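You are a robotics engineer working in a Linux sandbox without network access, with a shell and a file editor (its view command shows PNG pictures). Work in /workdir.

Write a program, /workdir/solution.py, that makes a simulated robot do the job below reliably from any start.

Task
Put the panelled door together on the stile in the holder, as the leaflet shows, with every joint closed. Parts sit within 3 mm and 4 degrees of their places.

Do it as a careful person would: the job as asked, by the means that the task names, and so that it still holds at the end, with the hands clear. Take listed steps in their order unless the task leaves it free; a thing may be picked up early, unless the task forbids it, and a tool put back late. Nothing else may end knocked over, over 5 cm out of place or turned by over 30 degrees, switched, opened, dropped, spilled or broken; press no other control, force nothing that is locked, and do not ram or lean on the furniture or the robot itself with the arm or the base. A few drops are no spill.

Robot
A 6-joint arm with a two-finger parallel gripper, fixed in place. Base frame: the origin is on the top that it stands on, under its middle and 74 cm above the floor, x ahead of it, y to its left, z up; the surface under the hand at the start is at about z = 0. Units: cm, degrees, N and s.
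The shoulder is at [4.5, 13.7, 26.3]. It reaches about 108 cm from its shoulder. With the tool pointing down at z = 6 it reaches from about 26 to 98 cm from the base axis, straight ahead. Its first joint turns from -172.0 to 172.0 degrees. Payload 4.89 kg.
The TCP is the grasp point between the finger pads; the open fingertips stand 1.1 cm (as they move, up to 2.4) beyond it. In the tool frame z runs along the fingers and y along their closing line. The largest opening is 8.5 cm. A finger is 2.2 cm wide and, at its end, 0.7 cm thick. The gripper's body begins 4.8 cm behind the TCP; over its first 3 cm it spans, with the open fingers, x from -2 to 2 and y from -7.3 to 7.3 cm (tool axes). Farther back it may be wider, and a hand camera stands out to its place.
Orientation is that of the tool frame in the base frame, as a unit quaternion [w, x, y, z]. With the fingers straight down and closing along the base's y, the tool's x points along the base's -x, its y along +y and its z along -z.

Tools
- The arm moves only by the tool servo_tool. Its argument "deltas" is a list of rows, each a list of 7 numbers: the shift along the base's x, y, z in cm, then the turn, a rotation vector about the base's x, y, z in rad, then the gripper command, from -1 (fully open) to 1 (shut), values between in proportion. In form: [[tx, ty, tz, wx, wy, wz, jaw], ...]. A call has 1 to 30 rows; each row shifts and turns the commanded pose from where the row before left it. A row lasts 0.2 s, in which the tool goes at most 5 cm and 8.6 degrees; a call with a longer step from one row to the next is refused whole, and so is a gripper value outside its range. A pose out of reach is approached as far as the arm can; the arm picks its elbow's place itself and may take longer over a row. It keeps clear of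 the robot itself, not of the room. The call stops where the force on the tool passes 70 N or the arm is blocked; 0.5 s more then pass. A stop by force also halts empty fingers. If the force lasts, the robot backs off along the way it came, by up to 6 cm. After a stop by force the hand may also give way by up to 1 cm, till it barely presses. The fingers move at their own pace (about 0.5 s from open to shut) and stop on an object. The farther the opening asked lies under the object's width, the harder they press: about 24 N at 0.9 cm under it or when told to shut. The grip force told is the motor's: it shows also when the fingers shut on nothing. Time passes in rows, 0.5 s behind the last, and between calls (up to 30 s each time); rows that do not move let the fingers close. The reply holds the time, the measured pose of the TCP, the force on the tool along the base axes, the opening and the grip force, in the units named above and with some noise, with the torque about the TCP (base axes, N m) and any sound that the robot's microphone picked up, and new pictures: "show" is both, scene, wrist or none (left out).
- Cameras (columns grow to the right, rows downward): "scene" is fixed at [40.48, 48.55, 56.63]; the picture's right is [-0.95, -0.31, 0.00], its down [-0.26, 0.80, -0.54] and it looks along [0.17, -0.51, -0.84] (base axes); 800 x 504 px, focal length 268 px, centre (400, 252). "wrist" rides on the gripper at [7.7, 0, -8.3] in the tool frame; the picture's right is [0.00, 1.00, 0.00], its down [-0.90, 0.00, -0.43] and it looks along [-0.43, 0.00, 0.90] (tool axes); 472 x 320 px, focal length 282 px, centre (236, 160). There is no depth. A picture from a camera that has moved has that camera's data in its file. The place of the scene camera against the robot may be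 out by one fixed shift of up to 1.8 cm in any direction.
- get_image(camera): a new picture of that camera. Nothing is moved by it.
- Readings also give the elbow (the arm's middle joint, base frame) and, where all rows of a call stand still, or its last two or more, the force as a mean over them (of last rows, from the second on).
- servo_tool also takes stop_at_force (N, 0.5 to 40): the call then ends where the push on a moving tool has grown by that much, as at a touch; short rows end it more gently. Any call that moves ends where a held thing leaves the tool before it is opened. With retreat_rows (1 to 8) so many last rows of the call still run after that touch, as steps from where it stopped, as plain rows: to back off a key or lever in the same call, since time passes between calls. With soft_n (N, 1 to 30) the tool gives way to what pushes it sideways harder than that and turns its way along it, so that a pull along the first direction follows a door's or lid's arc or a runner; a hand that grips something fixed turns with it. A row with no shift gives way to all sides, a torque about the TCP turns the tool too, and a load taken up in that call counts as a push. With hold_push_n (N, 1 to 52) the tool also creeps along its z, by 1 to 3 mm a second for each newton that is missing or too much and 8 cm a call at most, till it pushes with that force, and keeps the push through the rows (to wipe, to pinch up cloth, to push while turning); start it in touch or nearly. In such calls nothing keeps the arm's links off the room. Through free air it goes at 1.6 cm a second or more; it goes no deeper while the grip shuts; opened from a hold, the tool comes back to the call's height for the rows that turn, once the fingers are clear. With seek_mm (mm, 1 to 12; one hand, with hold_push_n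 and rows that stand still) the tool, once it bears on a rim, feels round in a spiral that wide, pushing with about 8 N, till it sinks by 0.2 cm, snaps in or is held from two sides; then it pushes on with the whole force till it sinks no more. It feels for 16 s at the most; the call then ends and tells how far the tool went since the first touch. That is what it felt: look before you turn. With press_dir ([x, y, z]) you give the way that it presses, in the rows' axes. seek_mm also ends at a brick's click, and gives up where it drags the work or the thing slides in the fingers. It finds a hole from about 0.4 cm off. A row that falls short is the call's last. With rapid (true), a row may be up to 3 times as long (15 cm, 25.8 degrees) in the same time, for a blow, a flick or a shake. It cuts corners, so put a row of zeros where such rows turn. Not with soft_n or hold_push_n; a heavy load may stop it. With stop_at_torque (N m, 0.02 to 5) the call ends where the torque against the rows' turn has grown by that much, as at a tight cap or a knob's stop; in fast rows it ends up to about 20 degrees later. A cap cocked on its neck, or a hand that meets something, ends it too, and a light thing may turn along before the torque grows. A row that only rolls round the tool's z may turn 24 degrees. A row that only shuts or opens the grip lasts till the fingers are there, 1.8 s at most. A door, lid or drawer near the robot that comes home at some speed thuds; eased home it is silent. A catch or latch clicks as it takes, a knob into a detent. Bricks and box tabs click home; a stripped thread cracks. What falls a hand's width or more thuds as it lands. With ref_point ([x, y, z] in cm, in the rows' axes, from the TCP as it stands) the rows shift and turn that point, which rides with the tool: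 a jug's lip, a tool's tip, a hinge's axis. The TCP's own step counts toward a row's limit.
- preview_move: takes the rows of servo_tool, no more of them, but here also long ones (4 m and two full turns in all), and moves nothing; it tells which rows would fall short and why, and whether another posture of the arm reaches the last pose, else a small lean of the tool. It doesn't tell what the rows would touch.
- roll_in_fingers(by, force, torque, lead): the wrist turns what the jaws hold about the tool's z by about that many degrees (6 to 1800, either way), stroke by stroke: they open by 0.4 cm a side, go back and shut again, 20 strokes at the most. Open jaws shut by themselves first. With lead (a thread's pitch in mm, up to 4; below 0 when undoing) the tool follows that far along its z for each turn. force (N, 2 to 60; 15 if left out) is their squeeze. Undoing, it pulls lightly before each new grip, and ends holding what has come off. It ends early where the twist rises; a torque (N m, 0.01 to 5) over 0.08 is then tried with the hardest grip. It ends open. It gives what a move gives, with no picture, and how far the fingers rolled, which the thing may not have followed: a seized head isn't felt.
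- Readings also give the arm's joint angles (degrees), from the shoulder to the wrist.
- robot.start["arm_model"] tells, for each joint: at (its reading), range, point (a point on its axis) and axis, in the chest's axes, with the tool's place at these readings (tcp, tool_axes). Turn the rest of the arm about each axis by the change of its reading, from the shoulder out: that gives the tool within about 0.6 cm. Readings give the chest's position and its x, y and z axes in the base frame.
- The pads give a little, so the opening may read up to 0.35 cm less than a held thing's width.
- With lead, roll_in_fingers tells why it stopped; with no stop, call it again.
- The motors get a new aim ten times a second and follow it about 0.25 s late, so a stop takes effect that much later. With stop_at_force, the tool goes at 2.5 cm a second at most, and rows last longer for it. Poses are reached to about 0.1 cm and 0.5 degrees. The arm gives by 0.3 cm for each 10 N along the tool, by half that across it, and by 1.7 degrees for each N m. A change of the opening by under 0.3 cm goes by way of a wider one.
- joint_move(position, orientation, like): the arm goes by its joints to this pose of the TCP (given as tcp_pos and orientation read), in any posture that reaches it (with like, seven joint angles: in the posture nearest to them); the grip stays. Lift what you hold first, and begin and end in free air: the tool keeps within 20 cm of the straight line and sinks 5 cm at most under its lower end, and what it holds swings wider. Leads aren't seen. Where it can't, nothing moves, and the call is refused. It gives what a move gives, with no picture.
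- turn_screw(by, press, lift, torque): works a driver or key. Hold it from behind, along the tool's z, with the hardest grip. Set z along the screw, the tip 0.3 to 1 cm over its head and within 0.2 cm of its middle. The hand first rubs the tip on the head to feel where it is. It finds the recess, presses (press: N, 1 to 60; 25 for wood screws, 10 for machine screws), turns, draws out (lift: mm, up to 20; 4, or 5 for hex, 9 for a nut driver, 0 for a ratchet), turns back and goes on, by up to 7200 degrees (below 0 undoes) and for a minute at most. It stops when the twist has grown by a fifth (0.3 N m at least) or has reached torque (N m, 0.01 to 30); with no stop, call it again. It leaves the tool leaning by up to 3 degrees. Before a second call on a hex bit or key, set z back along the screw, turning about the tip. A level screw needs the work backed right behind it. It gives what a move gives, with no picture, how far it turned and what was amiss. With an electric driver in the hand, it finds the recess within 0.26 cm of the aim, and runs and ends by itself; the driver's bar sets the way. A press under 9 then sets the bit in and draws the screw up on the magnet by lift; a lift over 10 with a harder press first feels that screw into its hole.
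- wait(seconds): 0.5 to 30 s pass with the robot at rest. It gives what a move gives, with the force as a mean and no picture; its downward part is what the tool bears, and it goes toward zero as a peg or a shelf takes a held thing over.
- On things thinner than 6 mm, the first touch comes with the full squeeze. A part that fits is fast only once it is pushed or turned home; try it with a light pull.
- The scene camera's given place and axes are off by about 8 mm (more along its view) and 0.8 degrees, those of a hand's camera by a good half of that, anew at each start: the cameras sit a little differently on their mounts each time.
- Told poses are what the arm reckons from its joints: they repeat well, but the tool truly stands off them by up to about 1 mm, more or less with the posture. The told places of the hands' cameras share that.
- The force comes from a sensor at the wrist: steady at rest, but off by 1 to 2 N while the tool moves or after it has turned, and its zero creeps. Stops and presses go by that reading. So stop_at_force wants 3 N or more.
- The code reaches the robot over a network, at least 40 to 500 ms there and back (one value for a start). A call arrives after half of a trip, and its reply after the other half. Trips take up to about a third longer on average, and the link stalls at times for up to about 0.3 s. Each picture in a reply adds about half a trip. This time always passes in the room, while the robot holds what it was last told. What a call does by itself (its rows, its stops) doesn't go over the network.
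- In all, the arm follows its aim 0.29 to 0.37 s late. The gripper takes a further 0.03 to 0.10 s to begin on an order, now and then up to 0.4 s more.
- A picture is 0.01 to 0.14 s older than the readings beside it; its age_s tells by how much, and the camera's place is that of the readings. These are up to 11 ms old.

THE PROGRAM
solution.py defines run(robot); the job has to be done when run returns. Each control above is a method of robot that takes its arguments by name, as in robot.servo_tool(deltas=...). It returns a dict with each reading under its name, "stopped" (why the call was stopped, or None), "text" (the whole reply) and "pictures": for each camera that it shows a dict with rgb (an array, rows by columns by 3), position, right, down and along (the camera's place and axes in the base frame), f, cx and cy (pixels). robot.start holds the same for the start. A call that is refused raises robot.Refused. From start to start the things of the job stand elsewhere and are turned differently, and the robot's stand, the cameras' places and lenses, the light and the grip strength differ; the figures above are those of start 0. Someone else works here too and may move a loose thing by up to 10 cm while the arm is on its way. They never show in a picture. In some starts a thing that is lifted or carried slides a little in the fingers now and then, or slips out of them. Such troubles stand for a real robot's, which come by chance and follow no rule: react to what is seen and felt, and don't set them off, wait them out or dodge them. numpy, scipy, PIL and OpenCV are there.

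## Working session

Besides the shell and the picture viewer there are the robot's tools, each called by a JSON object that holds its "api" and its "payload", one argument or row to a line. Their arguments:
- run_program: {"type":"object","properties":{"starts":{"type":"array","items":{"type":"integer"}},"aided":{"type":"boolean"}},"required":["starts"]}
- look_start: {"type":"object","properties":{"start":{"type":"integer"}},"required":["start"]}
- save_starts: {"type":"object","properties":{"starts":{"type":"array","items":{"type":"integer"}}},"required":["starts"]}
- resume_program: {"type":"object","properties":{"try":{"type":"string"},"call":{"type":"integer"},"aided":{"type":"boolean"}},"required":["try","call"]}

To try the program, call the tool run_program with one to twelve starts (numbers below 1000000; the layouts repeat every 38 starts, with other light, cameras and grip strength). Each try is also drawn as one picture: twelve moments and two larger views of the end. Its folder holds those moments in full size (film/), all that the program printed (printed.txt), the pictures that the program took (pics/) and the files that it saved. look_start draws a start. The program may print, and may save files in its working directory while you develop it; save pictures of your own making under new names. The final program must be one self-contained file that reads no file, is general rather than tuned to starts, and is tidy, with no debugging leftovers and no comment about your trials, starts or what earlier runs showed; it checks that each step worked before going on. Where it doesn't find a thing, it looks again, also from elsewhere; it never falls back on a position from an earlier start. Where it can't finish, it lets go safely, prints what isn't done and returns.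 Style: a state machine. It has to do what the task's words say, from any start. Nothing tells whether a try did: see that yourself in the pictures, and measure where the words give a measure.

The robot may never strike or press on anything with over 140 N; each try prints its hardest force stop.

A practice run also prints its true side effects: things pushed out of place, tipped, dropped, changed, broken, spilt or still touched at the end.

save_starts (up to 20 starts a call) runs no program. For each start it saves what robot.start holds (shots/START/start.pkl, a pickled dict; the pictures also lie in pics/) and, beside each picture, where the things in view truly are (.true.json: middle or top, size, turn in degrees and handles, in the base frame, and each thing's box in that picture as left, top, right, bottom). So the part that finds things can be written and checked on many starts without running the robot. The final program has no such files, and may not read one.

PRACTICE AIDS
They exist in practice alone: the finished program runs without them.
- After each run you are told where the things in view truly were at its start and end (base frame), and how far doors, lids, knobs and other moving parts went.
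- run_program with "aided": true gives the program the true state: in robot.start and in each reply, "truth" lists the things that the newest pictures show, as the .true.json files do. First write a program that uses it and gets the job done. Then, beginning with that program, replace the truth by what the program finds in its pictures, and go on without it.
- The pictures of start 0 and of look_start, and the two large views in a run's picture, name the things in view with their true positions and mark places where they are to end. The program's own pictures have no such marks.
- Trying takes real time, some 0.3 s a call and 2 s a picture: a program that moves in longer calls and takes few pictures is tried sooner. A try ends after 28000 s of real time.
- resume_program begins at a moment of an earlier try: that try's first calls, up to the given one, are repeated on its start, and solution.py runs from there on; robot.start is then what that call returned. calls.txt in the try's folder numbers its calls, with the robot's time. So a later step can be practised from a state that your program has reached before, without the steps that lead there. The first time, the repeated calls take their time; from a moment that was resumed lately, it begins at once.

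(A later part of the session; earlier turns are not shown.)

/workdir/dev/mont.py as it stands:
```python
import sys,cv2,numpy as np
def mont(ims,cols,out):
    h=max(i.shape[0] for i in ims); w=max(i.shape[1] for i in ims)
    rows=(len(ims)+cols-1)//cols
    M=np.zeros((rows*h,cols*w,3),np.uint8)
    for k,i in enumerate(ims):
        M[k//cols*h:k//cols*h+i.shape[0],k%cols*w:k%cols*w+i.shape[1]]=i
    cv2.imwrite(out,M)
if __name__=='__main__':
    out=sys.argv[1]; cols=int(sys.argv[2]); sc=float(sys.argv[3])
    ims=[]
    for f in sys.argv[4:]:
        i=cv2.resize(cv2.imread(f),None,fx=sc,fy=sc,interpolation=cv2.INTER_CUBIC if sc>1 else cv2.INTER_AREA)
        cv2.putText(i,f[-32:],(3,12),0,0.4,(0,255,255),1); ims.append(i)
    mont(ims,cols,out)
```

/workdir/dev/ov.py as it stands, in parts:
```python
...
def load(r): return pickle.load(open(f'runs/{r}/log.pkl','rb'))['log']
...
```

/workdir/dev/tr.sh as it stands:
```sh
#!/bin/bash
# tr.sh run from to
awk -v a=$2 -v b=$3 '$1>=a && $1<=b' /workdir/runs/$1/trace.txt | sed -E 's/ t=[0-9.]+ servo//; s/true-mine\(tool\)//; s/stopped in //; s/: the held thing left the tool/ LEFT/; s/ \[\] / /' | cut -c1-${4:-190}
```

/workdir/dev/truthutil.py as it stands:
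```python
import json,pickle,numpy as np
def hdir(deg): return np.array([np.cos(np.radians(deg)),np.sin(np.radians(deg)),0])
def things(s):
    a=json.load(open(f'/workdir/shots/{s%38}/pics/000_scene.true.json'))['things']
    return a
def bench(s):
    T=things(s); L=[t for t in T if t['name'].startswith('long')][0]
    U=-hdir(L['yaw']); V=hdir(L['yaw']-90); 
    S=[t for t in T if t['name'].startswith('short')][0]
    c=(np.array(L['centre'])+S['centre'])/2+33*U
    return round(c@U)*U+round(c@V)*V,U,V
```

```bash
cd /workdir && cat src/j_join.py; cat dev/x_run.py dev/x_pdrop.py dev/b.sh dev/final.sh dev/s.sh dev/d.sh
```

```text
# ---------------------------------------------------------------------------------------------
# Making the joints, by touch
# ---------------------------------------------------------------------------------------------

TENON = 2.0
SLOT_DEPTH = HOLDER_TOP + 2 - SEAT
SLIDE = 2.0  # room left for a part that has slid in the fingers
CREEP, BACK_OFF = 0.12, 4


class Joiner:
    """Brings the held part into its place, the goal."""

    def __init__(self, hand, goal, posture=1):
        self.hand, self.arm, self.goal, self.posture = hand, hand.arm, goal, posture
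        self.along, self.through = hand.bench.holder[:3, :2].T

    @property
    def height(self):
        return self.arm.tool[2, 3]

    @property
    def beyond(self):
        """The direction through the door in which the fingers point."""
        return np.copysign(1, np.dot(self.hand.tool_for(self.goal)[:3, 2], self.through)) * self.through

    @property
    def outward(self):
        """The direction along the door that leads from its middle to the goal."""
        return np.copysign(1, np.dot(self.goal[:3, 3] - self.hand.bench.holder[:3, 3], self.along)) * self.along

    def hover(self, frame):
        self.hand.go(self.hand.tool_for(shifted(frame, UP)), self.posture)
        self.hand.settle(self.hand.tool_for(frame))
        debug_join(self, "hover", 0)

    def gauge(self, axis, torque, force):
        """A function that gives the upward force and the torque about an axis, as shares of these limits."""
        return lambda: np.array([self.arm.force[2] / force, np.dot(self.arm.torque, axis) / torque])

    def small_steps(self, *ends):
        """Tool poses from here through the ends, between which no point of the part moves far."""
        way, points = [self.arm.aim], self.hand.held.shape.at(self.hand.hold)[0].spheres()[:, :3]
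        for start, end in zip([self.arm.aim, *ends], ends):
            count = 1 + int(np.linalg.norm(apply(end, points) - apply(start, points), axis=1).max() / CREEP)
            way += [stepped(start, step_between(start, end) * (n + 1) / count) for n in range(count)]
        return way

    def advance(self, way, gauge):
        """Goes through tool poses till the load jumps. Returns the index of that pose, or 0 if the way was free."""
        loads = []
        for index, step in enumerate(way):
            self.hand.slide(step, rest=3)
            loads.append(gauge())
            force, torque = loads[-1] - np.mean(loads[-6:-2] or loads[:1], axis=0)
            debug_gauge(self, index, force, torque)
            if force > 1 or abs(torque) > 1:
                return index
        return 0

    def creep(self, shift, gauge):
        """Shifts the part till it bears on something, and goes one step back. Returns whether it met something."""
        way = self.small_steps(shifted(self.arm.aim, shift))
        index = self.advance(way, gauge)
        self.hand.slide(way[index - 1])
        debug_join(self, "crept", index)
        return index > 0

    def feel_in(self, ends, offsets, gauge):
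        """Moves the part on; wherever it bears on something, it backs off and tries the offsets in turn."""
        way, tried = self.small_steps(*ends), 0
        while tried < len(offsets):
            steps = [offsets[tried] @ step for step in way]
            index = self.advance(steps, gauge)
            if not index:
                debug_join(self, "felt in", tried)
                return
            got_further = tried > 0 and index > BACK_OFF + 2
            back = max(index - BACK_OFF, 0) if got_further or not tried else 0
            self.hand.slide(steps[back], rest=1)
            way, tried = (steps[back:], 1) if got_further else (way[back:], tried + 1)
        raise Trouble(f"the {self.hand.held.shape.name} does not find its way in")

    def rub(self, stride, count, dither):
        """Moves on stride by stride under a light push, to and fro against sticking. Returns how far the part dropped."""
        base, top = self.arm.aim, self.height
        for _ in range(count + 3):
            before, caught = self.height, top - self.height > 0.15
            self.arm.aim = base = shifted(base, (self.height - base[2, 3]) * UP)
            rows = [shifted(base, (not caught) * stride * n / 8 + dither * np.sin(n * np.pi / 4)) for n in range(1, 9)]
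            self.hand.check(self.arm.send(rows, hold_push_n=4, press_dir=[0, 0, -1]))
            base = rows[-1]
            if caught and before - self.height < 0.05:
                break
        debug_join(self, "rub", _)
        self.arm.relax()
        return top - self.height

    def seat(self):
        """Pushes the part down as far as it goes, giving way to the joint wherever it binds."""
        for _ in range(6):
            before = self.height
            self.hand.touch(-4 * UP, 9, pace=0.2)
            self.arm.relax()
            if before - self.height < 0.05:
                break
        debug_join(self, "seat", _)

    def first_stile(self):
        """One end goes in first, wiped across the slot till it drops; the rest follows like a scissor blade."""
        hand, foot = self.hand, self.goal[:3, 3] + 17.5 * self.along - 2 * UP
        tilted = shifted(turned(self.goal, self.through, 4.5, foot), 0.6 * self.through - SLIDE * self.along)
        self.hover(shifted(tilted, (SLOT_DEPTH + SLIDE) * UP))
        if not self.creep(-(SLIDE + 1) * UP, self.gauge(self.through, 7, 1.8)):
            raise Trouble("the stile does not meet the holder")
        start, rim = shifted(self.arm.aim, -0.6 * self.through), hand.carried[2, 3]
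        turns = [self.arm.aim] + [shifted(start, 0.35 * (-1) ** n * (n < 6) * self.through - 0.12 * n * UP) for n in range(7)]
        hand.check(self.arm.send([row for a, b in zip(turns, turns[1:]) for row in between(a, b, 0.1)]))
        hand.shift(-0.5 * UP, pace=CREEP)
        debug_join(self, "wiped", 0)
        if not hand.touch(2 * SLIDE * self.along, 8, pace=0.1):
            raise Trouble("the stile's end does not drop into the holder")
        debug_join(self, "wall", 0)
        hand.slide(turned(shifted(self.arm.aim, 0.08 * self.along), self.through, -4.5, foot + 0.6 * UP), pace=0.06)
        debug_join(self, "level", 0)
        self.seat()
        debug("sunk", rim - hand.carried[2, 3])
        if rim - hand.carried[2, 3] < SLOT_DEPTH + 0.4:
            raise Trouble("the stile does not sink into the holder")
        hand.release()

    def rail(self):
        """The tenon is set on a lip of the stile, rubbed across it into the groove, and along that into the mortise."""
        hand, beyond, inward = self.hand, self.beyond, -self.outward
        self.hover(shifted(self.goal, (TENON + 1.5) * UP + 0.6 * inward + 0.55 * beyond))
        above = self.arm.aim
        for tried in range(3):
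            if hand.touch(-2.1 * UP, 3) and self.height > above[2, 3] - 1.85:
                break
            hand.slide(shifted(above, -0.6 * tried * beyond))
            hand.shift(-0.6 * beyond)
        lip = self.height
        if not 0.4 < self.rub(-0.08 * beyond, 20, 0.25 * inward) < 1.3:
            raise Trouble("the rail does not find the groove")
        self.rub(-0.15 * inward, 7, 0.1 * inward)
        self.seat()
        if lip - self.height < TENON - 0.6:
            raise Trouble("the rail does not find the mortise")
        hand.release()

    def panel(self):
        """The panel passes between the rails' upper tenons and finds their grooves, one corner after the other."""
        hand, arm, outward = self.hand, self.arm, self.outward
        width, slope = 2 * hand.held.shape.boxes[0].half[0], np.cross(UP, outward)
        self.hover(shifted(self.goal, (12 + GROOVE_DEPTH + TENON + SLIDE) * UP))
        gauge = self.gauge(slope, 25, 1.6)
        self.feel_in([shifted(arm.aim, -(SLIDE + 0.5) * UP)], [pose(place=x * outward) for x in to_and_fro(0.25, 7)], gauge)
        inner_corner = self.goal[:3, 3] - width / 2 * outward + 7.5 * UP
        tilted = shifted(turned(arm.aim, slope, np.degrees(0.75 / width), inner_corner), 0.15 * outward)
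        upright = shifted(arm.aim, -(TENON + 0.75) * UP)
        offsets = [pose(place=y * self.through) for y in to_and_fro(0.13, 4)]
        offsets += [turned(np.eye(4), UP, np.degrees(y / width), self.goal[:3, 3]) for y in to_and_fro(0.15, 5)]
        self.feel_in([tilted, shifted(tilted, -(TENON + 0.1) * UP)], offsets, gauge)
        hand.slide(upright, pace=0.1)
        self.seat()
        hand.release(7)

    def closing_stile(self):
        """The groove is hung on the tenons one after the other, as deep as the finger under the stile allows."""
        hand, arm, beyond = self.hand, self.arm, self.beyond
        outward, slope = self.goal[:3, 0], np.cross(UP, self.goal[:3, 0])
        first, middle = apply(self.goal, [(END_MORTISE, 0, 0), (MIDDLE_MORTISE, 0, 0)])
        tilted = turned(shifted(self.goal, TENON * UP + SLIDE * outward), slope, 4.4, first)
        self.hover(shifted(tilted, 0.6 * UP - 0.75 * beyond))
        on_first = self.gauge(unit(np.cross(UP, first - arm.sensor)), 20, 4)
        if not self.creep(-1.1 * UP, on_first):
            hand.shift(0.5 * UP)
        hand.shift(0.25 * UP)
        self.feel_in([shifted(arm.aim, -0.65 * UP)], [pose(place=0.14 * n * beyond) for n in range(13)], on_first)
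        on_floor = self.creep(-0.9 * UP, on_first)
        hand.shift(0.15 * UP)
        if not (on_floor and self.creep(-(2 * SLIDE + 0.5) * outward, self.gauge(UP, 18, 4))):
            raise Trouble("the first tenon is not in the stile's groove")
        twists = [turned(np.eye(4), UP, twist, first) for twist in to_and_fro(0.6, 4)]
        self.feel_in([turned(arm.aim, slope, -2.4, first)], twists, self.gauge(level(first - arm.sensor), 14, 4))
        hand.shift(0.1 * UP)
        twists = [turned(np.eye(4), UP, twist, (first + middle) / 2) for twist in to_and_fro(0.35, 6)]
        self.feel_in([turned(arm.aim, slope, -2, first)], twists, self.gauge(arm.tool[:3, 2], 14, 8))
        hand.held = None
        arm.set_gap(hand.held_gap + 0.5)
        hand.shift(0.2 * UP, rest=4)
        hand.shift(-3.5 * beyond, pace=0.15)
        hand.slide(arm.aim @ pose(place=-3 * UP))

    def press(self, shape, x, start=4, force=15):
        """Presses on the top of the set part with shut fingertips. Returns how far it stands above its place there."""
        hand, arm = self.hand, self.arm
        top = apply(self.goal, x * EX) + max(part.half[2] for part in shape.boxes) * UP
        leans, sides = np.array(list(itertools.product(to_and_fro(15, 3), (1, -1)))).T
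        tools = np.array([pressing(top + start * UP, UP, side * self.along, lean, 0) for lean, side in zip(leans, sides)])
        arm.open_to(0)
        joints, room = hand.planner().rate_strokes(tools, [(2 - start) * UP])
        cost = np.where(room < 0, np.inf, np.abs(leans) / 4 + travel(arm.joints, joints) / 60 + strain(joints))
        if np.isinf(cost.min()):
            raise Trouble(f"the top of the {shape.name} is out of reach")
        above = tools[cost.argmin()]
        hand.go(above, np.sign(joints[cost.argmin(), 4]))
        hand.settle(above)
        hand.touch(-(start + 1.5) * UP, force, pace=0.2)
        excess = self.height - above[2, 3] + start
        debug("press", x, excess, leans[cost.argmin()])
        hand.slide(above)
        return excess

    def slant(self, shape, start, end):
        """By how many degrees the top of the set part rises from one point along it to another."""
        low, high = (self.press(shape, x, force=3) for x in (start, end))
        return np.degrees((high - low) / (end - start))

    def work_home(self, excess, slant, aside, depth, axis):
        """After a press that left the part standing high, aslant or aside: grips it from there, sets it right,
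        and feels to and fro for the spot where it drops into its joints."""
        hand, arm, way = self.hand, self.arm, self.goal[:3, :3] @ axis
        above = arm.aim
        arm.open_to(4.5)
        hand.shift((excess - depth - 4) * UP, pace=0.3, stop_at_force=6)
        arm.open_to(2.2)
        arm.open_to(0)
        lifted, resting = shifted(arm.aim, 0.3 * UP - aside * way), self.height
        lifted = turned(lifted, np.cross(UP, self.goal[:3, 0]), slant, lifted[:3, 3])
        hand.shift(0.3 * UP)
        hand.slide(lifted, pace=0.05)
        debug_pose(self, "levelled")
        for shift in to_and_fro(0.06, 4) + [0.03]:
            eased_off = shifted(lifted, shift * way)
            wiggle = [shifted(eased_off, 0.2 * np.sin(n * np.pi / 3) * np.cross(UP, way)) for n in range(13)]
            hand.check(arm.send([shifted(arm.aim, (lifted[2, 3] - arm.aim[2, 3]) * UP)] * 3 + wiggle))
            hand.touch(-0.9 * UP, 4)
            debug("  g probe", shift, resting - self.height)
            debug_pose(self, "probed")
            if resting - self.height > 0.3:
                break
        self.seat()
        arm.open_to(3.2)
        hand.slide(above, pace=1.0)


def run(robot):
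    robot,job=_begin(robot)
    try: job.run()
    except _Over: print('practice time limit')
    finally: _finish(robot)
class _Dropper:
    """practice only: opens the fingers once at a random moment of a carry"""
    def __init__(s, robot, names):
        s._r=robot; s.start=robot.start; s.Refused=robot.Refused
        s.rng=np.random.default_rng(int(abs(np.asarray(robot.start['pictures']['scene']['rgb'],float).sum())) % 99991 if robot.start.get('pictures') else _SEED)
        s.todo=names(s.rng); s.left={n:int(s.rng.integers(_LO,_HI)) for n in s.todo}; s.job=None
    def __getattr__(s,name): return getattr(s._r,name)
    def servo_tool(s,deltas,**k):
        j=s.job
        if j and j.hand.held and j.step.name in s.left and not k:
            for i,row in enumerate(deltas):
                if np.linalg.norm(row[:3])>0.3 or np.linalg.norm(row[3:6])>0.03: s.left[j.step.name]-=1
                if s.left[j.step.name]<=0:
                    del s.left[j.step.name]; s.todo.remove(j.step.name); s.left.update({j.step.name:int(s.rng.integers(_LO,_HI))} if j.step.name in s.todo else {}); jaw=1-2*(j.hand.held_gap+1.0)/FULL_GAP
                    rows=(deltas[i:i+2]+[[0]*7]*5)[:5]
                    r=s._r.servo_tool(deltas=deltas[:i][-25:]+[[*x[:6],jaw] for x in rows]) if i<=25 else (s._r.servo_tool(deltas=deltas[:i]),s._r.servo_tool(deltas=[[*x[:6],jaw] for x in rows]))[1]
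                    r=s._r.servo_tool(deltas=[[0]*6+[1]]*3); debug('EVENT injected drop at',apply(inverse(j.bench.holder),r['tcp_pos']),r['finger_gap'])
                    r['stopped']='the held thing left the tool'; return r
        return s._r.servo_tool(deltas=deltas,**k)
_SEED=1; _LO,_HI=3,30
def _NAMES(rng):
    names=[s.name for s in STEPS]
    return [names[0],names[rng.integers(1,4)],names[rng.integers(4,6)]]+[names[6]]*int(rng.random()<0.5)
def run(robot):
    d=_Dropper(robot,_NAMES); robot,job=_begin(d); d.job=job
    try: job.run()
    except _Over: print('limit')
    finally: _finish(robot)

_LO,_HI=9,27; _LIMIT=1750
STEPS=STEPS[:6]
def _NAMES(rng): return ['long panel','short panel']
#!/bin/bash
/workdir/dev/build.sh "dev/rec.py dev/dbg.py ${1:-dev/x_run.py}"; cd /workdir; python3 -c "import solution"
#!/bin/bash
# the clean build
cd /workdir; cat src/[a-y]_*.py | grep -vE '^\s*debug(_[a-z]+)?\(' | python3 -c "import sys; print(sys.stdin.read().rstrip())" > solution.py
python3 -c "import solution"; grep -n debug solution.py; wc -l solution.py
#!/bin/bash
# short summary
for d in /workdir/runs/$1_start*; do echo "--- $(basename $d) $(grep -o 'g=[0-9.]*/[1-9][0-9]\.[0-9]' $d/trace.txt | head -1)"; grep -E 'TROUBLE|EVENT|== (take|relay|tip|scoop|rescue)|felt in|\] press|g probe' $d/debug.txt | sed -E 's/ off .*true/ t/; s/(== take [a-z ]*[a-z]) .*/\1/; s/end rail by the/e/; s/^\[[0-9]+\] +(felt|press|g probe)/\1/; s/felt in ([0-9]+) .*/f\1/; s/press [-0-9.]+ ([-0-9.]+) .*/p\1/; s/g probe ([-0-9.]+) .*/w/; s/== take //' | tr '\n' ' ' | cut -c1-${2:-900}; echo; done
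#!/bin/bash
# d.sh run from to [regex-out]
awk -F'[][]' -v a=$2 -v b=$3 '$2>=a && $2<=b' /workdir/runs/$1/debug.txt | grep -vE "${4:-agree|\]   g 0|leaning .* 0\.[0-5]|\] panel|\] groove}" | cut -c1-${5:-150}
```

```bash
cd /workdir && for s in 575 584 539 502 521; do echo "=== $s"; grep -E "EVENT|TROUBLE|== (scoop|rearrange|take|survey)|backstop|fallen" runs/061_start$s/debug.txt | awk '/injected/{f=1} f' | sed -E 's/ +/ /g' | cut -c1-130 | awk '/backstop/{n++; if(n>2) next} !/backstop/{n=0} {print}' | head -40; done
```

```text
=== 575
[280] EVENT injected drop at [-24.35,-8.27,24.84] 0.0
[281] TROUBLE the long panel slipped out of the fingers
[283] == survey long panel
[308] fallen long panel 4 1.0 [39.32,-20.05,0.48] [0.03,1.0,-0.02]
[308] fallen short panel 4 0.83 [37.03,-22.43,0.73] [0.01,1.0,-0.01]
[316] fallen short panel 4 0.54 [20.79,-7.94,8.2] [0,0.02,1.0]
[325] fallen short panel 4 0.28 [84.22,73.75,1.69] [-0.89,0.39,0.24]
[335] fallen short panel 4 0.35 [102.4,56.78,-0.64] [-0.69,0.3,0.66]
[347] fallen short panel 4 0.26 [78.87,79.59,0.78] [-0.9,0.33,0.29]
[355] fallen short panel 4 0.21 [94.91,61.65,4.38] [0.06,0.4,0.91]
[371] == scoop long panel
[371] backstop [43.96,-6.97,0.61] 13.88
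[371] backstop [45.37,-5.55,0.61] 15.71
[377] EVENT ['stopped in row 3: the held thing left the tool']
[378] == survey long panel
[403] fallen long panel 4 1.0 [44.2,-12.02,0.65] [0.03,1.0,0.03]
[403] fallen short panel 4 0.83 [46.42,-9.45,0.61] [0.05,1.0,0.06]
[411] fallen short panel 4 0.53 [20.97,-8.03,7.87] [0,0.01,1.0]
[420] fallen short panel 4 0.26 [81.01,75.8,4.06] [-0.38,0.36,0.85]
[430] fallen short panel 4 0.44 [106.58,52.66,-0.66] [-0.89,0.26,0.37]
[450] == scoop long panel
[450] backstop [43.96,-6.97,0.61] 5.12
[450] backstop [45.37,-5.55,0.61] 6.62
[456] EVENT ['stopped in row 3: the held thing left the tool']
[457] == survey long panel
[478] fallen long panel 4 0.91 [45.15,-6.78,-0.06] [-0.06,0.99,0.1]
[482] == scoop long panel
[482] backstop [43.96,-6.97,0.61] 1.45
[574] == take short panel 9.18 -1.0 1.0 [0.26,0,-0.97]
[586] EVENT injected drop at [-24.06,-4.41,19.39] 0.0
[587] TROUBLE the short panel slipped out of the fingers
[589] == survey short panel
[616] fallen short panel 4 1.0 [38.01,-10.66,1.89] [-0.04,0.98,0.22]
[616] == rearrange short panel
[622] == survey short panel
[640] fallen short panel 4 1.0 [40.75,-11.26,0.68] [-0.03,1.0,-0.02]
[640] == scoop short panel
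[640] backstop [43.96,-6.97,0.61] 13.35
[640] backstop [45.37,-5.55,0.61] 14.26
[646] == survey short panel
=== 584
[289] EVENT injected drop at [-21.82,-8.01,24.83] 0.0
[290] TROUBLE the long panel slipped out of the fingers
[292] == survey long panel
[317] fallen long panel 4 1.0 [20.01,-45.2,0.91] [0,1.0,0.01]
[325] == scoop long panel
[325] backstop [31.14,-41.07,0.64] 11.91
[325] backstop [33.14,-41.07,0.64] 13.8
[334] == survey long panel
[355] fallen long panel 4 1.0 [42.34,-41.89,0.6] [0.01,1.0,0.01]
[359] == scoop long panel
[359] backstop [43.14,-41.04,0.64] 2.43
[457] == take short panel 1.79 1.0 1.0 [-0.26,0,-0.97]
[467] EVENT injected drop at [-27.04,1.54,32.86] 0.0
[468] TROUBLE the short panel slipped out of the fingers
[470] == survey short panel
[495] fallen short panel 4 0.57 [28.39,-15.09,1.78] [0.13,0.96,0.23]
[495] == rearrange short panel
[501] == survey short panel
[518] fallen short panel 4 1.0 [29.82,-9.77,0.66] [-0.04,1.0,0.01]
[518] == scoop short panel
[518] backstop [31.14,-41.07,0.64] 32.36
[518] backstop [33.14,-41.07,0.64] 32.5
[526] == survey short panel
[544] fallen short panel 4 1.0 [54.18,-7.45,0.71] [0,1.0,-0.01]
[544] == scoop short panel
[544] backstop [61.07,-19.08,0.64] 21.23
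[544] backstop [63.07,-19.08,0.64] 21.96
[551] == survey short panel
[568] fallen short panel 4 1.0 [62.33,-10.75,0.66] [0.01,1.0,-0.01]
[568] == scoop short panel
[568] backstop [63.07,-19.08,0.64] 21.45
[575] == survey short panel
[592] fallen short panel 4 1.0 [65.66,-15.44,0.55] [-0.01,1.0,-0.03]
[592] == scoop short panel
[592] backstop [63.07,-19.08,0.64] 15.22
[599] == survey short panel
[616] fallen short panel 4 1.0 [65.87,-16.7,0.82] [0.06,1.0,0.03]
[616] == scoop short panel
[616] backstop [63.07,-19.08,0.64] 13.11
[623] == survey short panel
=== 539
[281] EVENT injected drop at [-22.67,-8.35,25.57] 0.0
[282] TROUBLE the long panel slipped out of the fingers
[284] == survey long panel
[309] fallen long panel 4 0.95 [44.3,13.52,0.65] [-0.02,1.0,0.01]
[317] == scoop long panel
[317] backstop [41.04,25.93,0.62] 12.84
[317] backstop [41.04,27.93,0.62] 14.78
[325] == survey long panel
[346] fallen long panel 4 0.99 [44.42,20.6,0.73] [-0.03,1.0,-0.01]
[350] == scoop long panel
[350] backstop [41.04,25.93,0.62] 6.39
[356] == survey long panel
[377] fallen long panel 4 1.0 [42.0,24.45,0.86] [0,1.0,0.02]
[381] == scoop long panel
[381] backstop [41.04,25.93,0.62] 2.35
[479] == take short panel 4.8 1.0 1.0 [-0.5,0,-0.87]
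[489] EVENT injected drop at [-9.66,-0.3,32.86] 0.0
[490] TROUBLE the short panel slipped out of the fingers
[492] == survey short panel
[517] fallen short panel 4 0.98 [27.74,16.05,3.44] [0.01,1.0,-0.02]
[517] == rearrange short panel
[525] == survey short panel
[542] fallen short panel 4 0.96 [34.14,18.27,3.42] [-0.06,1.0,-0.06]
[542] == rearrange short panel
[549] == survey short panel
[566] fallen short panel 4 0.99 [38.18,19.8,2.11] [-0.38,0.93,-0.01]
[566] == rearrange short panel
[572] == survey short panel
[589] fallen short panel 4 0.99 [38.55,19.93,1.89] [-0.37,0.93,-0.01]
[589] == rearrange short panel
[595] == survey short panel
[612] fallen short panel 4 0.99 [38.71,19.99,1.91] [-0.36,0.93,0.03]
[612] == rearrange short panel
[618] == survey short panel
[635] fallen short panel 4 1.0 [39.12,20.07,1.9] [-0.34,0.94,-0.02]
[635] == rearrange short panel
[641] == survey short panel
[658] fallen short panel 4 0.99 [39.36,20.11,1.8] [-0.31,0.95,-0.02]
[658] == rearrange short panel
[664] == survey short panel
=== 502
[353] EVENT injected drop at [-21.73,-8.74,25.92] 0.0
[354] TROUBLE the long panel slipped out of the fingers
[356] == survey long panel
[381] fallen long panel 4 1.0 [37.73,-18.55,0.66] [0.03,1.0,-0.05]
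[381] fallen short panel 4 0.83 [35.66,-21.2,0.99] [0.01,1.0,0.01]
[389] fallen short panel 4 0.37 [20.73,-8.27,6.84] [-0.09,0.09,-0.99]
[398] fallen short panel 4 0.27 [83.12,74.93,1.13] [-0.9,0.35,0.25]
[408] fallen short panel 4 0.27 [99.61,57.81,1.97] [-0.74,0.32,0.6]
[428] == scoop long panel
[428] backstop [28.21,8.47,0.67] 28.74
[428] backstop [29.62,9.89,0.67] 29.66
[434] == survey long panel
[459] fallen long panel 4 1.0 [38.59,-22.79,0.49] [0,1.0,0.03]
[459] fallen short panel 4 0.83 [40.83,-20.12,0.44] [-0.01,1.0,-0.04]
[467] fallen short panel 4 0.47 [21.02,-8.3,7.72] [0,-0.01,-1.0]
[479] fallen short panel 4 0.35 [78.6,77.77,4.22] [-0.88,0.48,0.01]
[493] fallen short panel 4 0.2 [40.78,3.76,6.51] [0.97,0.17,0.18]
[507] == scoop long panel
[507] backstop [28.21,8.47,0.67] 32.99
[507] backstop [29.62,9.89,0.67] 33.94
[514] == survey long panel
[539] fallen long panel 4 1.0 [39.58,-25.44,0.38] [0,1.0,-0.02]
[547] == scoop long panel
[547] backstop [28.21,8.47,0.67] 35.77
[547] backstop [29.62,9.89,0.67] 36.71
[554] == survey long panel
[579] fallen long panel 4 1.0 [36.67,-27.08,0.56] [-0.02,1.0,-0.0]
[579] fallen short panel 4 0.83 [39.43,-25.03,0.72] [0.01,1.0,0.04]
[587] fallen short panel 4 0.43 [20.54,-7.91,6.81] [-0.01,0,1.0]
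[596] fallen short panel 4 0.24 [93.41,63.14,4.1] [-0.89,0.45,-0.07]
[606] fallen short panel 4 0.25 [81.43,75.84,2.06] [-0.24,0.36,0.9]
[626] == scoop long panel
[626] backstop [28.21,8.47,0.67] 36.62
[626] backstop [29.62,9.89,0.67] 37.7
[632] == survey long panel
[657] fallen long panel 4 1.0 [33.78,-30.69,0.91] [0,1.0,0.01]
[677] == scoop long panel
[677] backstop [28.21,8.47,0.67] 39.58
[677] backstop [29.62,9.89,0.67] 40.81
[682] EVENT ['stopped in row 3: the held thing left the tool']
=== 521
[271] EVENT injected drop at [6.11,-0.13,33.15] 0.0
[272] TROUBLE the long panel slipped out of the fingers
[274] == survey long panel
[300] fallen long panel 4 1.0 [39.97,50.54,1.73] [0,0.97,0.24]
[300] == rearrange long panel
[306] == survey long panel
[327] fallen long panel 4 0.96 [43.56,48.57,0.51] [0,1.0,-0.06]
[331] == scoop long panel
[331] backstop [40.98,48.99,0.58] 2.76
[441] == take short panel 1.8 1.0 1.0 [-0.26,0,-0.97]
[451] EVENT injected drop at [-12.74,-9.74,36.6] 0.0
[452] TROUBLE the short panel slipped out of the fingers
[454] == survey short panel
[480] fallen short panel 4 0.93 [37.49,55.07,1.95] [-0.37,0.93,-0.03]
[480] == rearrange short panel
[486] == survey short panel
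[503] fallen short panel 4 0.93 [37.79,55.18,1.63] [-0.34,0.94,0.04]
[503] == rearrange short panel
[509] == survey short panel
[526] fallen short panel 4 0.93 [37.96,55.13,1.75] [-0.35,0.94,-0.02]
[526] == rearrange short panel
[532] == survey short panel
[549] fallen short panel 4 0.9 [41.68,52.61,0.25] [-0.05,1.0,0.01]
[549] == scoop short panel
[549] backstop [40.98,52.99,0.58] 20.91
[549] backstop [40.98,50.99,0.58] 20.97
[555] == survey short panel
[572] fallen short panel 4 0.88 [43.18,54.15,0.36] [-0.05,1.0,0.01]
[572] == scoop short panel
[572] backstop [40.98,54.99,0.58] 19.34
[572] backstop [40.98,52.99,0.58] 19.35
[578] == survey short panel
[595] fallen short panel 4 0.9 [43.24,54.28,0.57] [0.02,1.0,0.03]
[595] == scoop short panel
[595] backstop [40.98,54.99,0.58] 19.03
[595] backstop [40.98,52.99,0.58] 19.06
[601] == survey short panel
[618] fallen short panel 4 0.87 [43.3,54.15,0.58] [-0.01,1.0,0.02]
[618] == scoop short panel
[618] backstop [40.98,54.99,0.58] 18.15
```

```bash
cd /workdir && dev/tr.sh 061_start521 572 579 200; dev/tr.sh 061_start539 589 596 200; dev/tr.sh 061_start502 428 435 200; cat dev/rec.py | head -80
```

```text
572 get_image {'camera': 'wrist'}
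573 4 p=[41.34,46.97,29.19] F=[0.2,-1.0,-1.7] M=[0.15,0.06,0.1] g=7.52/0.1  
574 18 p=[43.23,54.14,7.75] F=[-0.4,-0.2,-0.3] M=[0.02,-0.05,0.02] g=7.52/0.1  
575 30 [3] p=[43.23,54.13,2.82] F=[-0.4,-0.1,0.8] M=[-0.01,-0.04,0.0] g=7.52/0.0 ['row 28: force'] 
576 22 [6,[0,0,-1]] p=[43.03,55.03,2.8] F=[-0.5,-1.4,5.7] M=[-0.04,0.04,-0.09] g=7.6/2.4  
577 5 p=[43.0,55.0,4.54] F=[0.3,-0.1,-1.0] M=[0.04,0.07,0.0] g=7.52/0.2  
578 4 p=[42.99,55.0,9.51] F=[0.2,0.1,-1.1] M=[0.0,0.05,0.01] g=7.52/0.0  
579 4 p=[42.98,55.01,9.49] F=[0.5,-0.5,-0.5] M=[0.09,0.08,0.02] g=8.52/0.1  
589 get_image {'camera': 'wrist'}
590 4 p=[39.66,13.14,29.07] F=[-0.4,-1.0,0.7] M=[0.19,-0.08,-0.05] g=7.52/0.1  
591 11 p=[38.57,19.93,9.1] F=[0.1,-0.2,-0.7] M=[0.01,0.02,-0.02] g=7.52/0.0  
592 30 [3] p=[38.51,19.93,4.64] F=[0.0,0.6,0.8] M=[-0.04,-0.04,0.0] g=7.52/0.5 ['row 25: force'] 
593 23 [6,[0,0,-1]] p=[44.95,22.24,1.63] F=[-0.3,0.0,-0.1] M=[0.01,-0.04,0.0] g=7.52/0.0  
594 5 p=[45.02,22.26,3.62] F=[-0.2,0.7,-0.3] M=[-0.11,-0.04,-0.01] g=7.52/0.1  
595 4 p=[44.98,22.23,8.63] F=[-0.1,0.0,-0.5] M=[-0.01,0.0,-0.02] g=7.52/0.1  
596 4 p=[44.99,22.23,8.62] F=[-0.5,0.0,-0.2] M=[0.0,-0.05,-0.02] g=8.52/0.0  
428 get_image {'camera': 'wrist'}
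429 4 p=[24.75,-16.78,30.85] F=[1.2,-0.5,-3.7] M=[0.39,0.06,-0.05] g=7.52/0.0  
430 11 p=[37.73,-18.58,7.84] F=[1.2,-1.2,-3.6] M=[0.33,0.23,-0.1] g=7.52/0.2  
431 30 [3] p=[37.75,-18.57,2.87] F=[-0.6,0.2,0.8] M=[-0.04,-0.08,-0.01] g=7.52/0.4 ['row 29: force'] 
432 19 [6,[0,0,-1]] p=[38.81,-23.76,2.76] F=[-1.0,4.1,7.2] M=[0.16,0.29,-0.08] g=7.65/4.7  
433 5 p=[38.83,-23.86,4.6] F=[-0.3,0.6,-0.5] M=[-0.08,-0.02,-0.02] g=7.52/0.1  
434 4 p=[38.84,-23.83,9.6] F=[0.0,0.0,-0.7] M=[-0.01,-0.02,-0.02] g=7.52/0.0  
435 4 p=[38.84,-23.83,9.59] F=[0.2,0.1,-0.5] M=[-0.01,0.03,-0.01] g=8.51/0.1  

import pickle as _pk, time as _time
class _Rec:
    def __init__(s, robot):
        s._r = robot; s.start = robot.start; s.Refused = robot.Refused; s.log = []; s.n = 0; s.tag=''; s.trace=[]; s.job=None; s.truth=robot.start.get('truth'); s.last=robot.start
    def __getattr__(s, name):
        f = getattr(s._r, name)
        def call(**k):
            r = f(**k); s.n += 1; s.truth=r.get('truth'); h=s.job.hand if s.job else None
            for cam, pic in (r.get('pictures') or {}).items():
                s.log.append(dict(n=s.n, tag=s.tag, cam=cam, pic=pic, truth=r.get('truth'), last={a:b for a,b in s.last.items() if a!='pictures'},
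                    **(dict(mount=h.mount,hold=h.hold.copy(),held=h.held and h.held.shape.name,holder=h.bench.holder,door=h.bench.door,part=s.job.part and s.job.part.pose.copy()) if h else {})))
            if 'tcp_pos' in r:
                s.last = {a: b for a, b in r.items() if a not in ('pictures', 'truth')}
                extra=[l.replace('the force on the tool changed by as much as was asked','force').split('; the commanded')[0] for l in r['text'].split('\n') if not l.startswith(('clock','tcp_pos','orientation','wrist_force','moment','finger_gap','gripper_force','joint','elbow','chest','mean force'))]
                tr=''
                if h and h.held and s.truth:
                    T=pose(Rotation.from_quat(np.roll(r["orientation"],-1)).as_matrix(),r["tcp_pos"]); c=(T@h.hold)[:3,3]
                    t=min(s.truth,key=lambda t:np.linalg.norm(c-t['centre'])); tr=f"true-mine(tool)={((t['centre']-c)@T[:3,:3]).round(2).tolist()} y{t['yaw']} t{t['tilt']} z{t['foot_top_z']}"
                s.trace.append(f"{s.n} t={r.get('clock')} {name[:5]} {len(k.get('deltas',[]))} {[b for a,b in k.items() if a not in ('deltas','position','orientation','like')]} p={r['tcp_pos']} F={r.get('wrist_force')} M={r.get('moment')} g={r['finger_gap']}/{r['gripper_force']} {extra or ''} {tr}".replace(', ',','))
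                if any('heard' in e or 'left' in e for e in extra): debug('EVENT',extra)
            else: s.trace.append(f"{s.n} {name} {k}")
            return r
        return call
    def save(s):
        _pk.dump(dict(start=s.start, log=s.log), open('log.pkl', 'wb')); open('trace.txt','w').write('\n'.join(s.trace)+'\n')
```

```bash
cd /workdir && for s in 528 574 586 577 519 564; do echo "=== $s"; grep -E "EVENT|TROUBLE|== (scoop|rearrange|take)|fallen|\] panel" runs/061_start$s/debug.txt | awk '/injected/{f=1} f' | sed -E 's/ +/ /g' | cut -c1-130 | tail -9; done; cat dev/t_wal.py dev/t_go.py
```

```text
=== 528
[699] fallen long panel 4 0.55 [36.83,-34.02,4.69] [0.05,0.36,-0.93]
[703] panel long panel 0.23 0.5 6
[703] panel short panel 0.78 0.94 6
[707] panel long panel -0.1 0.13 5
[717] TROUBLE the long panel was not found
[724] panel long panel 0.24 0.52 6
[724] panel short panel 0.8 0.94 6
[728] panel long panel -0.11 0.21 5
[744] fallen long panel 4 0.6 [36.56,-33.81,5.61] [0.02,0.45,-0.89]
=== 574
[655] fallen long panel 4 0.52 [46.23,6.53,4.41] [-0.96,0.28,-0.04]
[664] fallen long panel 4 0.14 [88.61,67.54,4.7] [0.87,0.37,0.33]
[672] fallen long panel 4 0.24 [79.65,77.83,2.47] [-0.05,0.35,0.93]
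[696] TROUBLE the long panel was not found
[703] panel long panel 0.22 0.5 6
[703] panel short panel 0.72 0.93 6
[707] panel long panel -0.18 0.31 6
[723] fallen long panel 4 0.51 [46.16,6.48,4.6] [-0.96,0.28,-0.03]
[734] fallen long panel 4 0.2 [78.39,77.95,4.31] [-0.93,0.37,0.07]
=== 586
[545] == rearrange short panel
[572] fallen short panel 4 0.88 [24.94,-23.76,2.7] [0.13,0.99,0.03]
[586] == rearrange short panel
[610] fallen short panel 4 1.0 [30.82,-19.34,2.55] [0,1.0,0.03]
[624] == rearrange short panel
[647] fallen short panel 4 0.97 [31.92,-16.68,2.14] [0.38,0.92,0.03]
[661] == rearrange short panel
[666] EVENT ['stopped in row 3: the held thing left the tool']
[684] fallen short panel 4 0.95 [32.1,-15.9,2.0] [0.32,0.95,0.04]
=== 577
[575] fallen short panel 4 0.79 [14.85,16.97,1.9] [-0.02,0.97,-0.23]
[584] fallen short panel 4 0.33 [30.09,110.94,3.25] [0.87,0.46,0.15]
[594] fallen short panel 4 -0.13 [24.1,45.47,7.01] [-0.9,0.42,-0.11]
[604] fallen short panel 4 -0.06 [25.91,45.69,8.68] [-0.92,0.32,0.22]
[624] TROUBLE the short panel was not found
[631] panel short panel 0.59 0.32 6
[635] panel short panel 0.57 0.36 6
[651] fallen short panel 4 0.75 [14.88,17.0,1.78] [-0.08,0.97,-0.25]
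[660] fallen short panel 4 0.44 [53.68,111.96,0.74] [-0.77,0.48,0.42]
=== 519
[725] panel short panel 0.22 0.29 8
[741] fallen short panel 4 0.61 [24.3,-5.77,9.14] [-0.57,0.11,0.81]
[751] fallen short panel 4 0.26 [77.32,80.09,2.72] [-0.9,0.38,0.2]
[761] fallen short panel 4 0.35 [51.98,15.41,7.99] [-0.94,0.34,-0.03]
[781] TROUBLE the short panel was not found
[788] panel short panel 0.27 0.3 6
[792] panel short panel 0.21 0.36 8
[808] fallen short panel 4 0.56 [23.63,-6.29,8.15] [-0.58,-0.12,-0.81]
[826] fallen short panel 4 0.28 [50.44,13.16,7.8] [-0.95,0.19,0.24]
=== 564
[558] panel short panel 0.07 0.53 6
[562] panel short panel 0.0 0.41 8
[578] fallen short panel 4 0.61 [34.51,-33.5,6.32] [0,0.34,-0.94]
[591] fallen short panel 4 0.29 [115.3,-5.68,4.27] [-0.35,0.46,0.81]
[611] TROUBLE the short panel was not found
[618] panel short panel 0.09 0.33 5
[622] panel short panel 0.01 0.35 8
[638] fallen short panel 4 0.58 [34.41,-33.1,7.27] [0.03,0.37,-0.93]
[638] == take short panel 2.66 1.0 1.0 [-0.26,0,-0.97]
exec(open('dev/ov.py').read())
ims=[]
for a in sys.argv[1:]:
    r,n,name=a.split(':'); C=[]
    for e in load(r):
        if e['cam']=='wrist' and int(n)-42<e['n']<=int(n):
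            for t in e['truth']:
                if name in t['name']:
                    v=viewof(e); C.append((np.linalg.norm(v.project(np.array(t['centre']))-[236,130]),e['n'],v,t))
    C.sort(key=lambda c:c[0]); print(a,len(C),C and (C[0][3]['tilt'],apply(inverse(e['holder']),C[0][3]['centre']).round(1)))
    for _,n,v,t in C[:2]:
        v=copy.copy(v); m=walnut(v).astype(np.uint8); v.rgb=v.rgb.copy(); v.rgb[(m-cv2.erode(m,np.ones((3,3))))>0]=(0,255,0)
        ims.append(draw(v,RAIL,pose(place=t['centre']),z=1.7,size=(200,150),label=f'{r[-2:]} #{n}',marks=False))
mont(ims,4,'view/a.png')
import sys,os,pickle,glob,json,time
sys.path.insert(0,'dev')
exec(''.join(open(f).read() for f in sorted(glob.glob('src/[a-y]_*.py')))+open('dev/dbg.py').read())
class R:
    def __init__(s,run): s.start=pickle.load(open(f'runs/{run}/log.pkl','rb'))['start']
def load(run,n,name=None):
    job=Job(R(run)); S=pickle.load(open(f'runs/{run}/snap.pkl','rb')); _restore(job,S[n])
    job.step=next(s for s in STEPS if s.name not in job.checked)
    return job
```

```bash
cd /workdir && python3 dev/t_wal.py 061_start528:744:long 061_start574:723:long 061_start577:651:short 061_start519:741:short 061_start564:578:short 061_start539:612:short 2>&1 | tail; cat dev/ov.py; python3 -c "
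import pickle
L=pickle.load(open('runs/061_start528/log.pkl','rb'))['log']
print(L[-1]['truth'])"
```

```text
061_start528:744:long 15 (28, array([-10.5,  -3.6,   6.1]))
061_start574:723:long 15 (24, array([-3.7, -3. ,  6.4]))
061_start577:651:short 15 (75, array([-25.1,  15.5,   2.1]))
061_start519:741:short 15 (35, array([-28.5,   3.7,  10.1]))
061_start564:578:short 15 (160, array([-12.9,  -3.2,   6.5]))
061_start539:612:short 16 (90, array([-21.9,  -8.4,   2.1]))
import sys,pickle,glob
sys.path.insert(0,'dev')
exec(''.join(open(f).read() for f in sorted(glob.glob('src/[a-y]_*.py')))+open('dev/dbg.py').read())
from mont import mont
import truthutil as tu
def load(r): return pickle.load(open(f'runs/{r}/log.pkl','rb'))['log']
def toolof(e): return pose(Rotation.from_quat(np.roll(e['last']["orientation"],-1)).as_matrix(),e['last']["tcp_pos"])
def viewof(e):
    tool,gap=toolof(e),e['last']['finger_gap']
    f=[box([0,s*(gap/2+1),fingertip(gap)-5],[1.2,1,5.1]).placed(tool) for s in (1,-1)]
    return View(e['pic'],e['mount'],f)
def draw(view,shape,frame,z=4,reach=3,lit=False,size=(140,110),label='',centre=None,marks=True):
    m=Match(view,shape,frame,reach,lit=lit)
    c=view.project(frame[:3,3]) if centre is None else np.array(centre); o=c-np.array(size)/2
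    M=np.array([[z,0,-z*o[0]],[0,z,-z*o[1]]],float)
    im=cv2.warpAffine(view.rgb[...,::-1].astype(np.uint8),M,(int(size[0]*z),int(size[1]*z)),flags=cv2.INTER_CUBIC)
    if marks:
      for p,q,f in zip(view.project(apply(frame,m.edges['point'])),m.pixels+m.normals*m.offsets[:,None],m.found):
        cv2.circle(im,tuple(((p-o)*z).round().astype(int).tolist()),1,(0,255,0) if f else (0,0,255),-1)
        if f: cv2.circle(im,tuple(((q-o)*z).round().astype(int).tolist()),1,(255,0,0),-1)
    cv2.putText(im,label,(3,12),0,.45,(0,255,255),1)
    return im
[{'name': 'door stile', 'centre': [51.0, -20.9, 1.0], 'size': [35.0, 2.0, 4.0], 'yaw': -175.0, 'tilt': 90, 'foot_top_z': [0.0, 2.0]}, {'name': 'end rail', 'centre': [31.5, -29.3, 11.3], 'size': [4.0, 2.0, 16.0], 'yaw': 0.0, 'tilt': 5, 'foot_top_z': [3.2, 19.3]}, {'name': 'end rail', 'centre': [62.5, -29.5, 11.2], 'size': [4.0, 2.0, 16.0], 'yaw': 180.0, 'tilt': 3, 'foot_top_z': [3.2, 19.3]}, {'name': 'twin-grooved rail', 'centre': [43.5, -29.3, 11.3], 'size': [4.0, 2.0, 16.0], 'yaw': 0.0, 'tilt': 175, 'foot_top_z': [3.2, 19.3]}, {'name': 'long walnut panel', 'centre': [36.6, -33.6, 6.0], 'size': [16.4, 1.4, 13.5], 'yaw': 180.0, 'tilt': 28, 'foot_top_z': [-0.2, 12.3]}, {'name': 'short walnut panel', 'centre': [14.0, -25.5, 8.6], 'size': [9.4, 1.4, 13.5], 'yaw': 180.0, 'tilt': 0, 'foot_top_z': [1.8, 15.3]}, {'name': 'door stile', 'centre': [47.1, -29.9, 3.3], 'size': [35.0, 2.0, 4.0], 'yaw': 180.0, 'tilt': 3, 'foot_top_z': [1.2, 5.3]}]
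```

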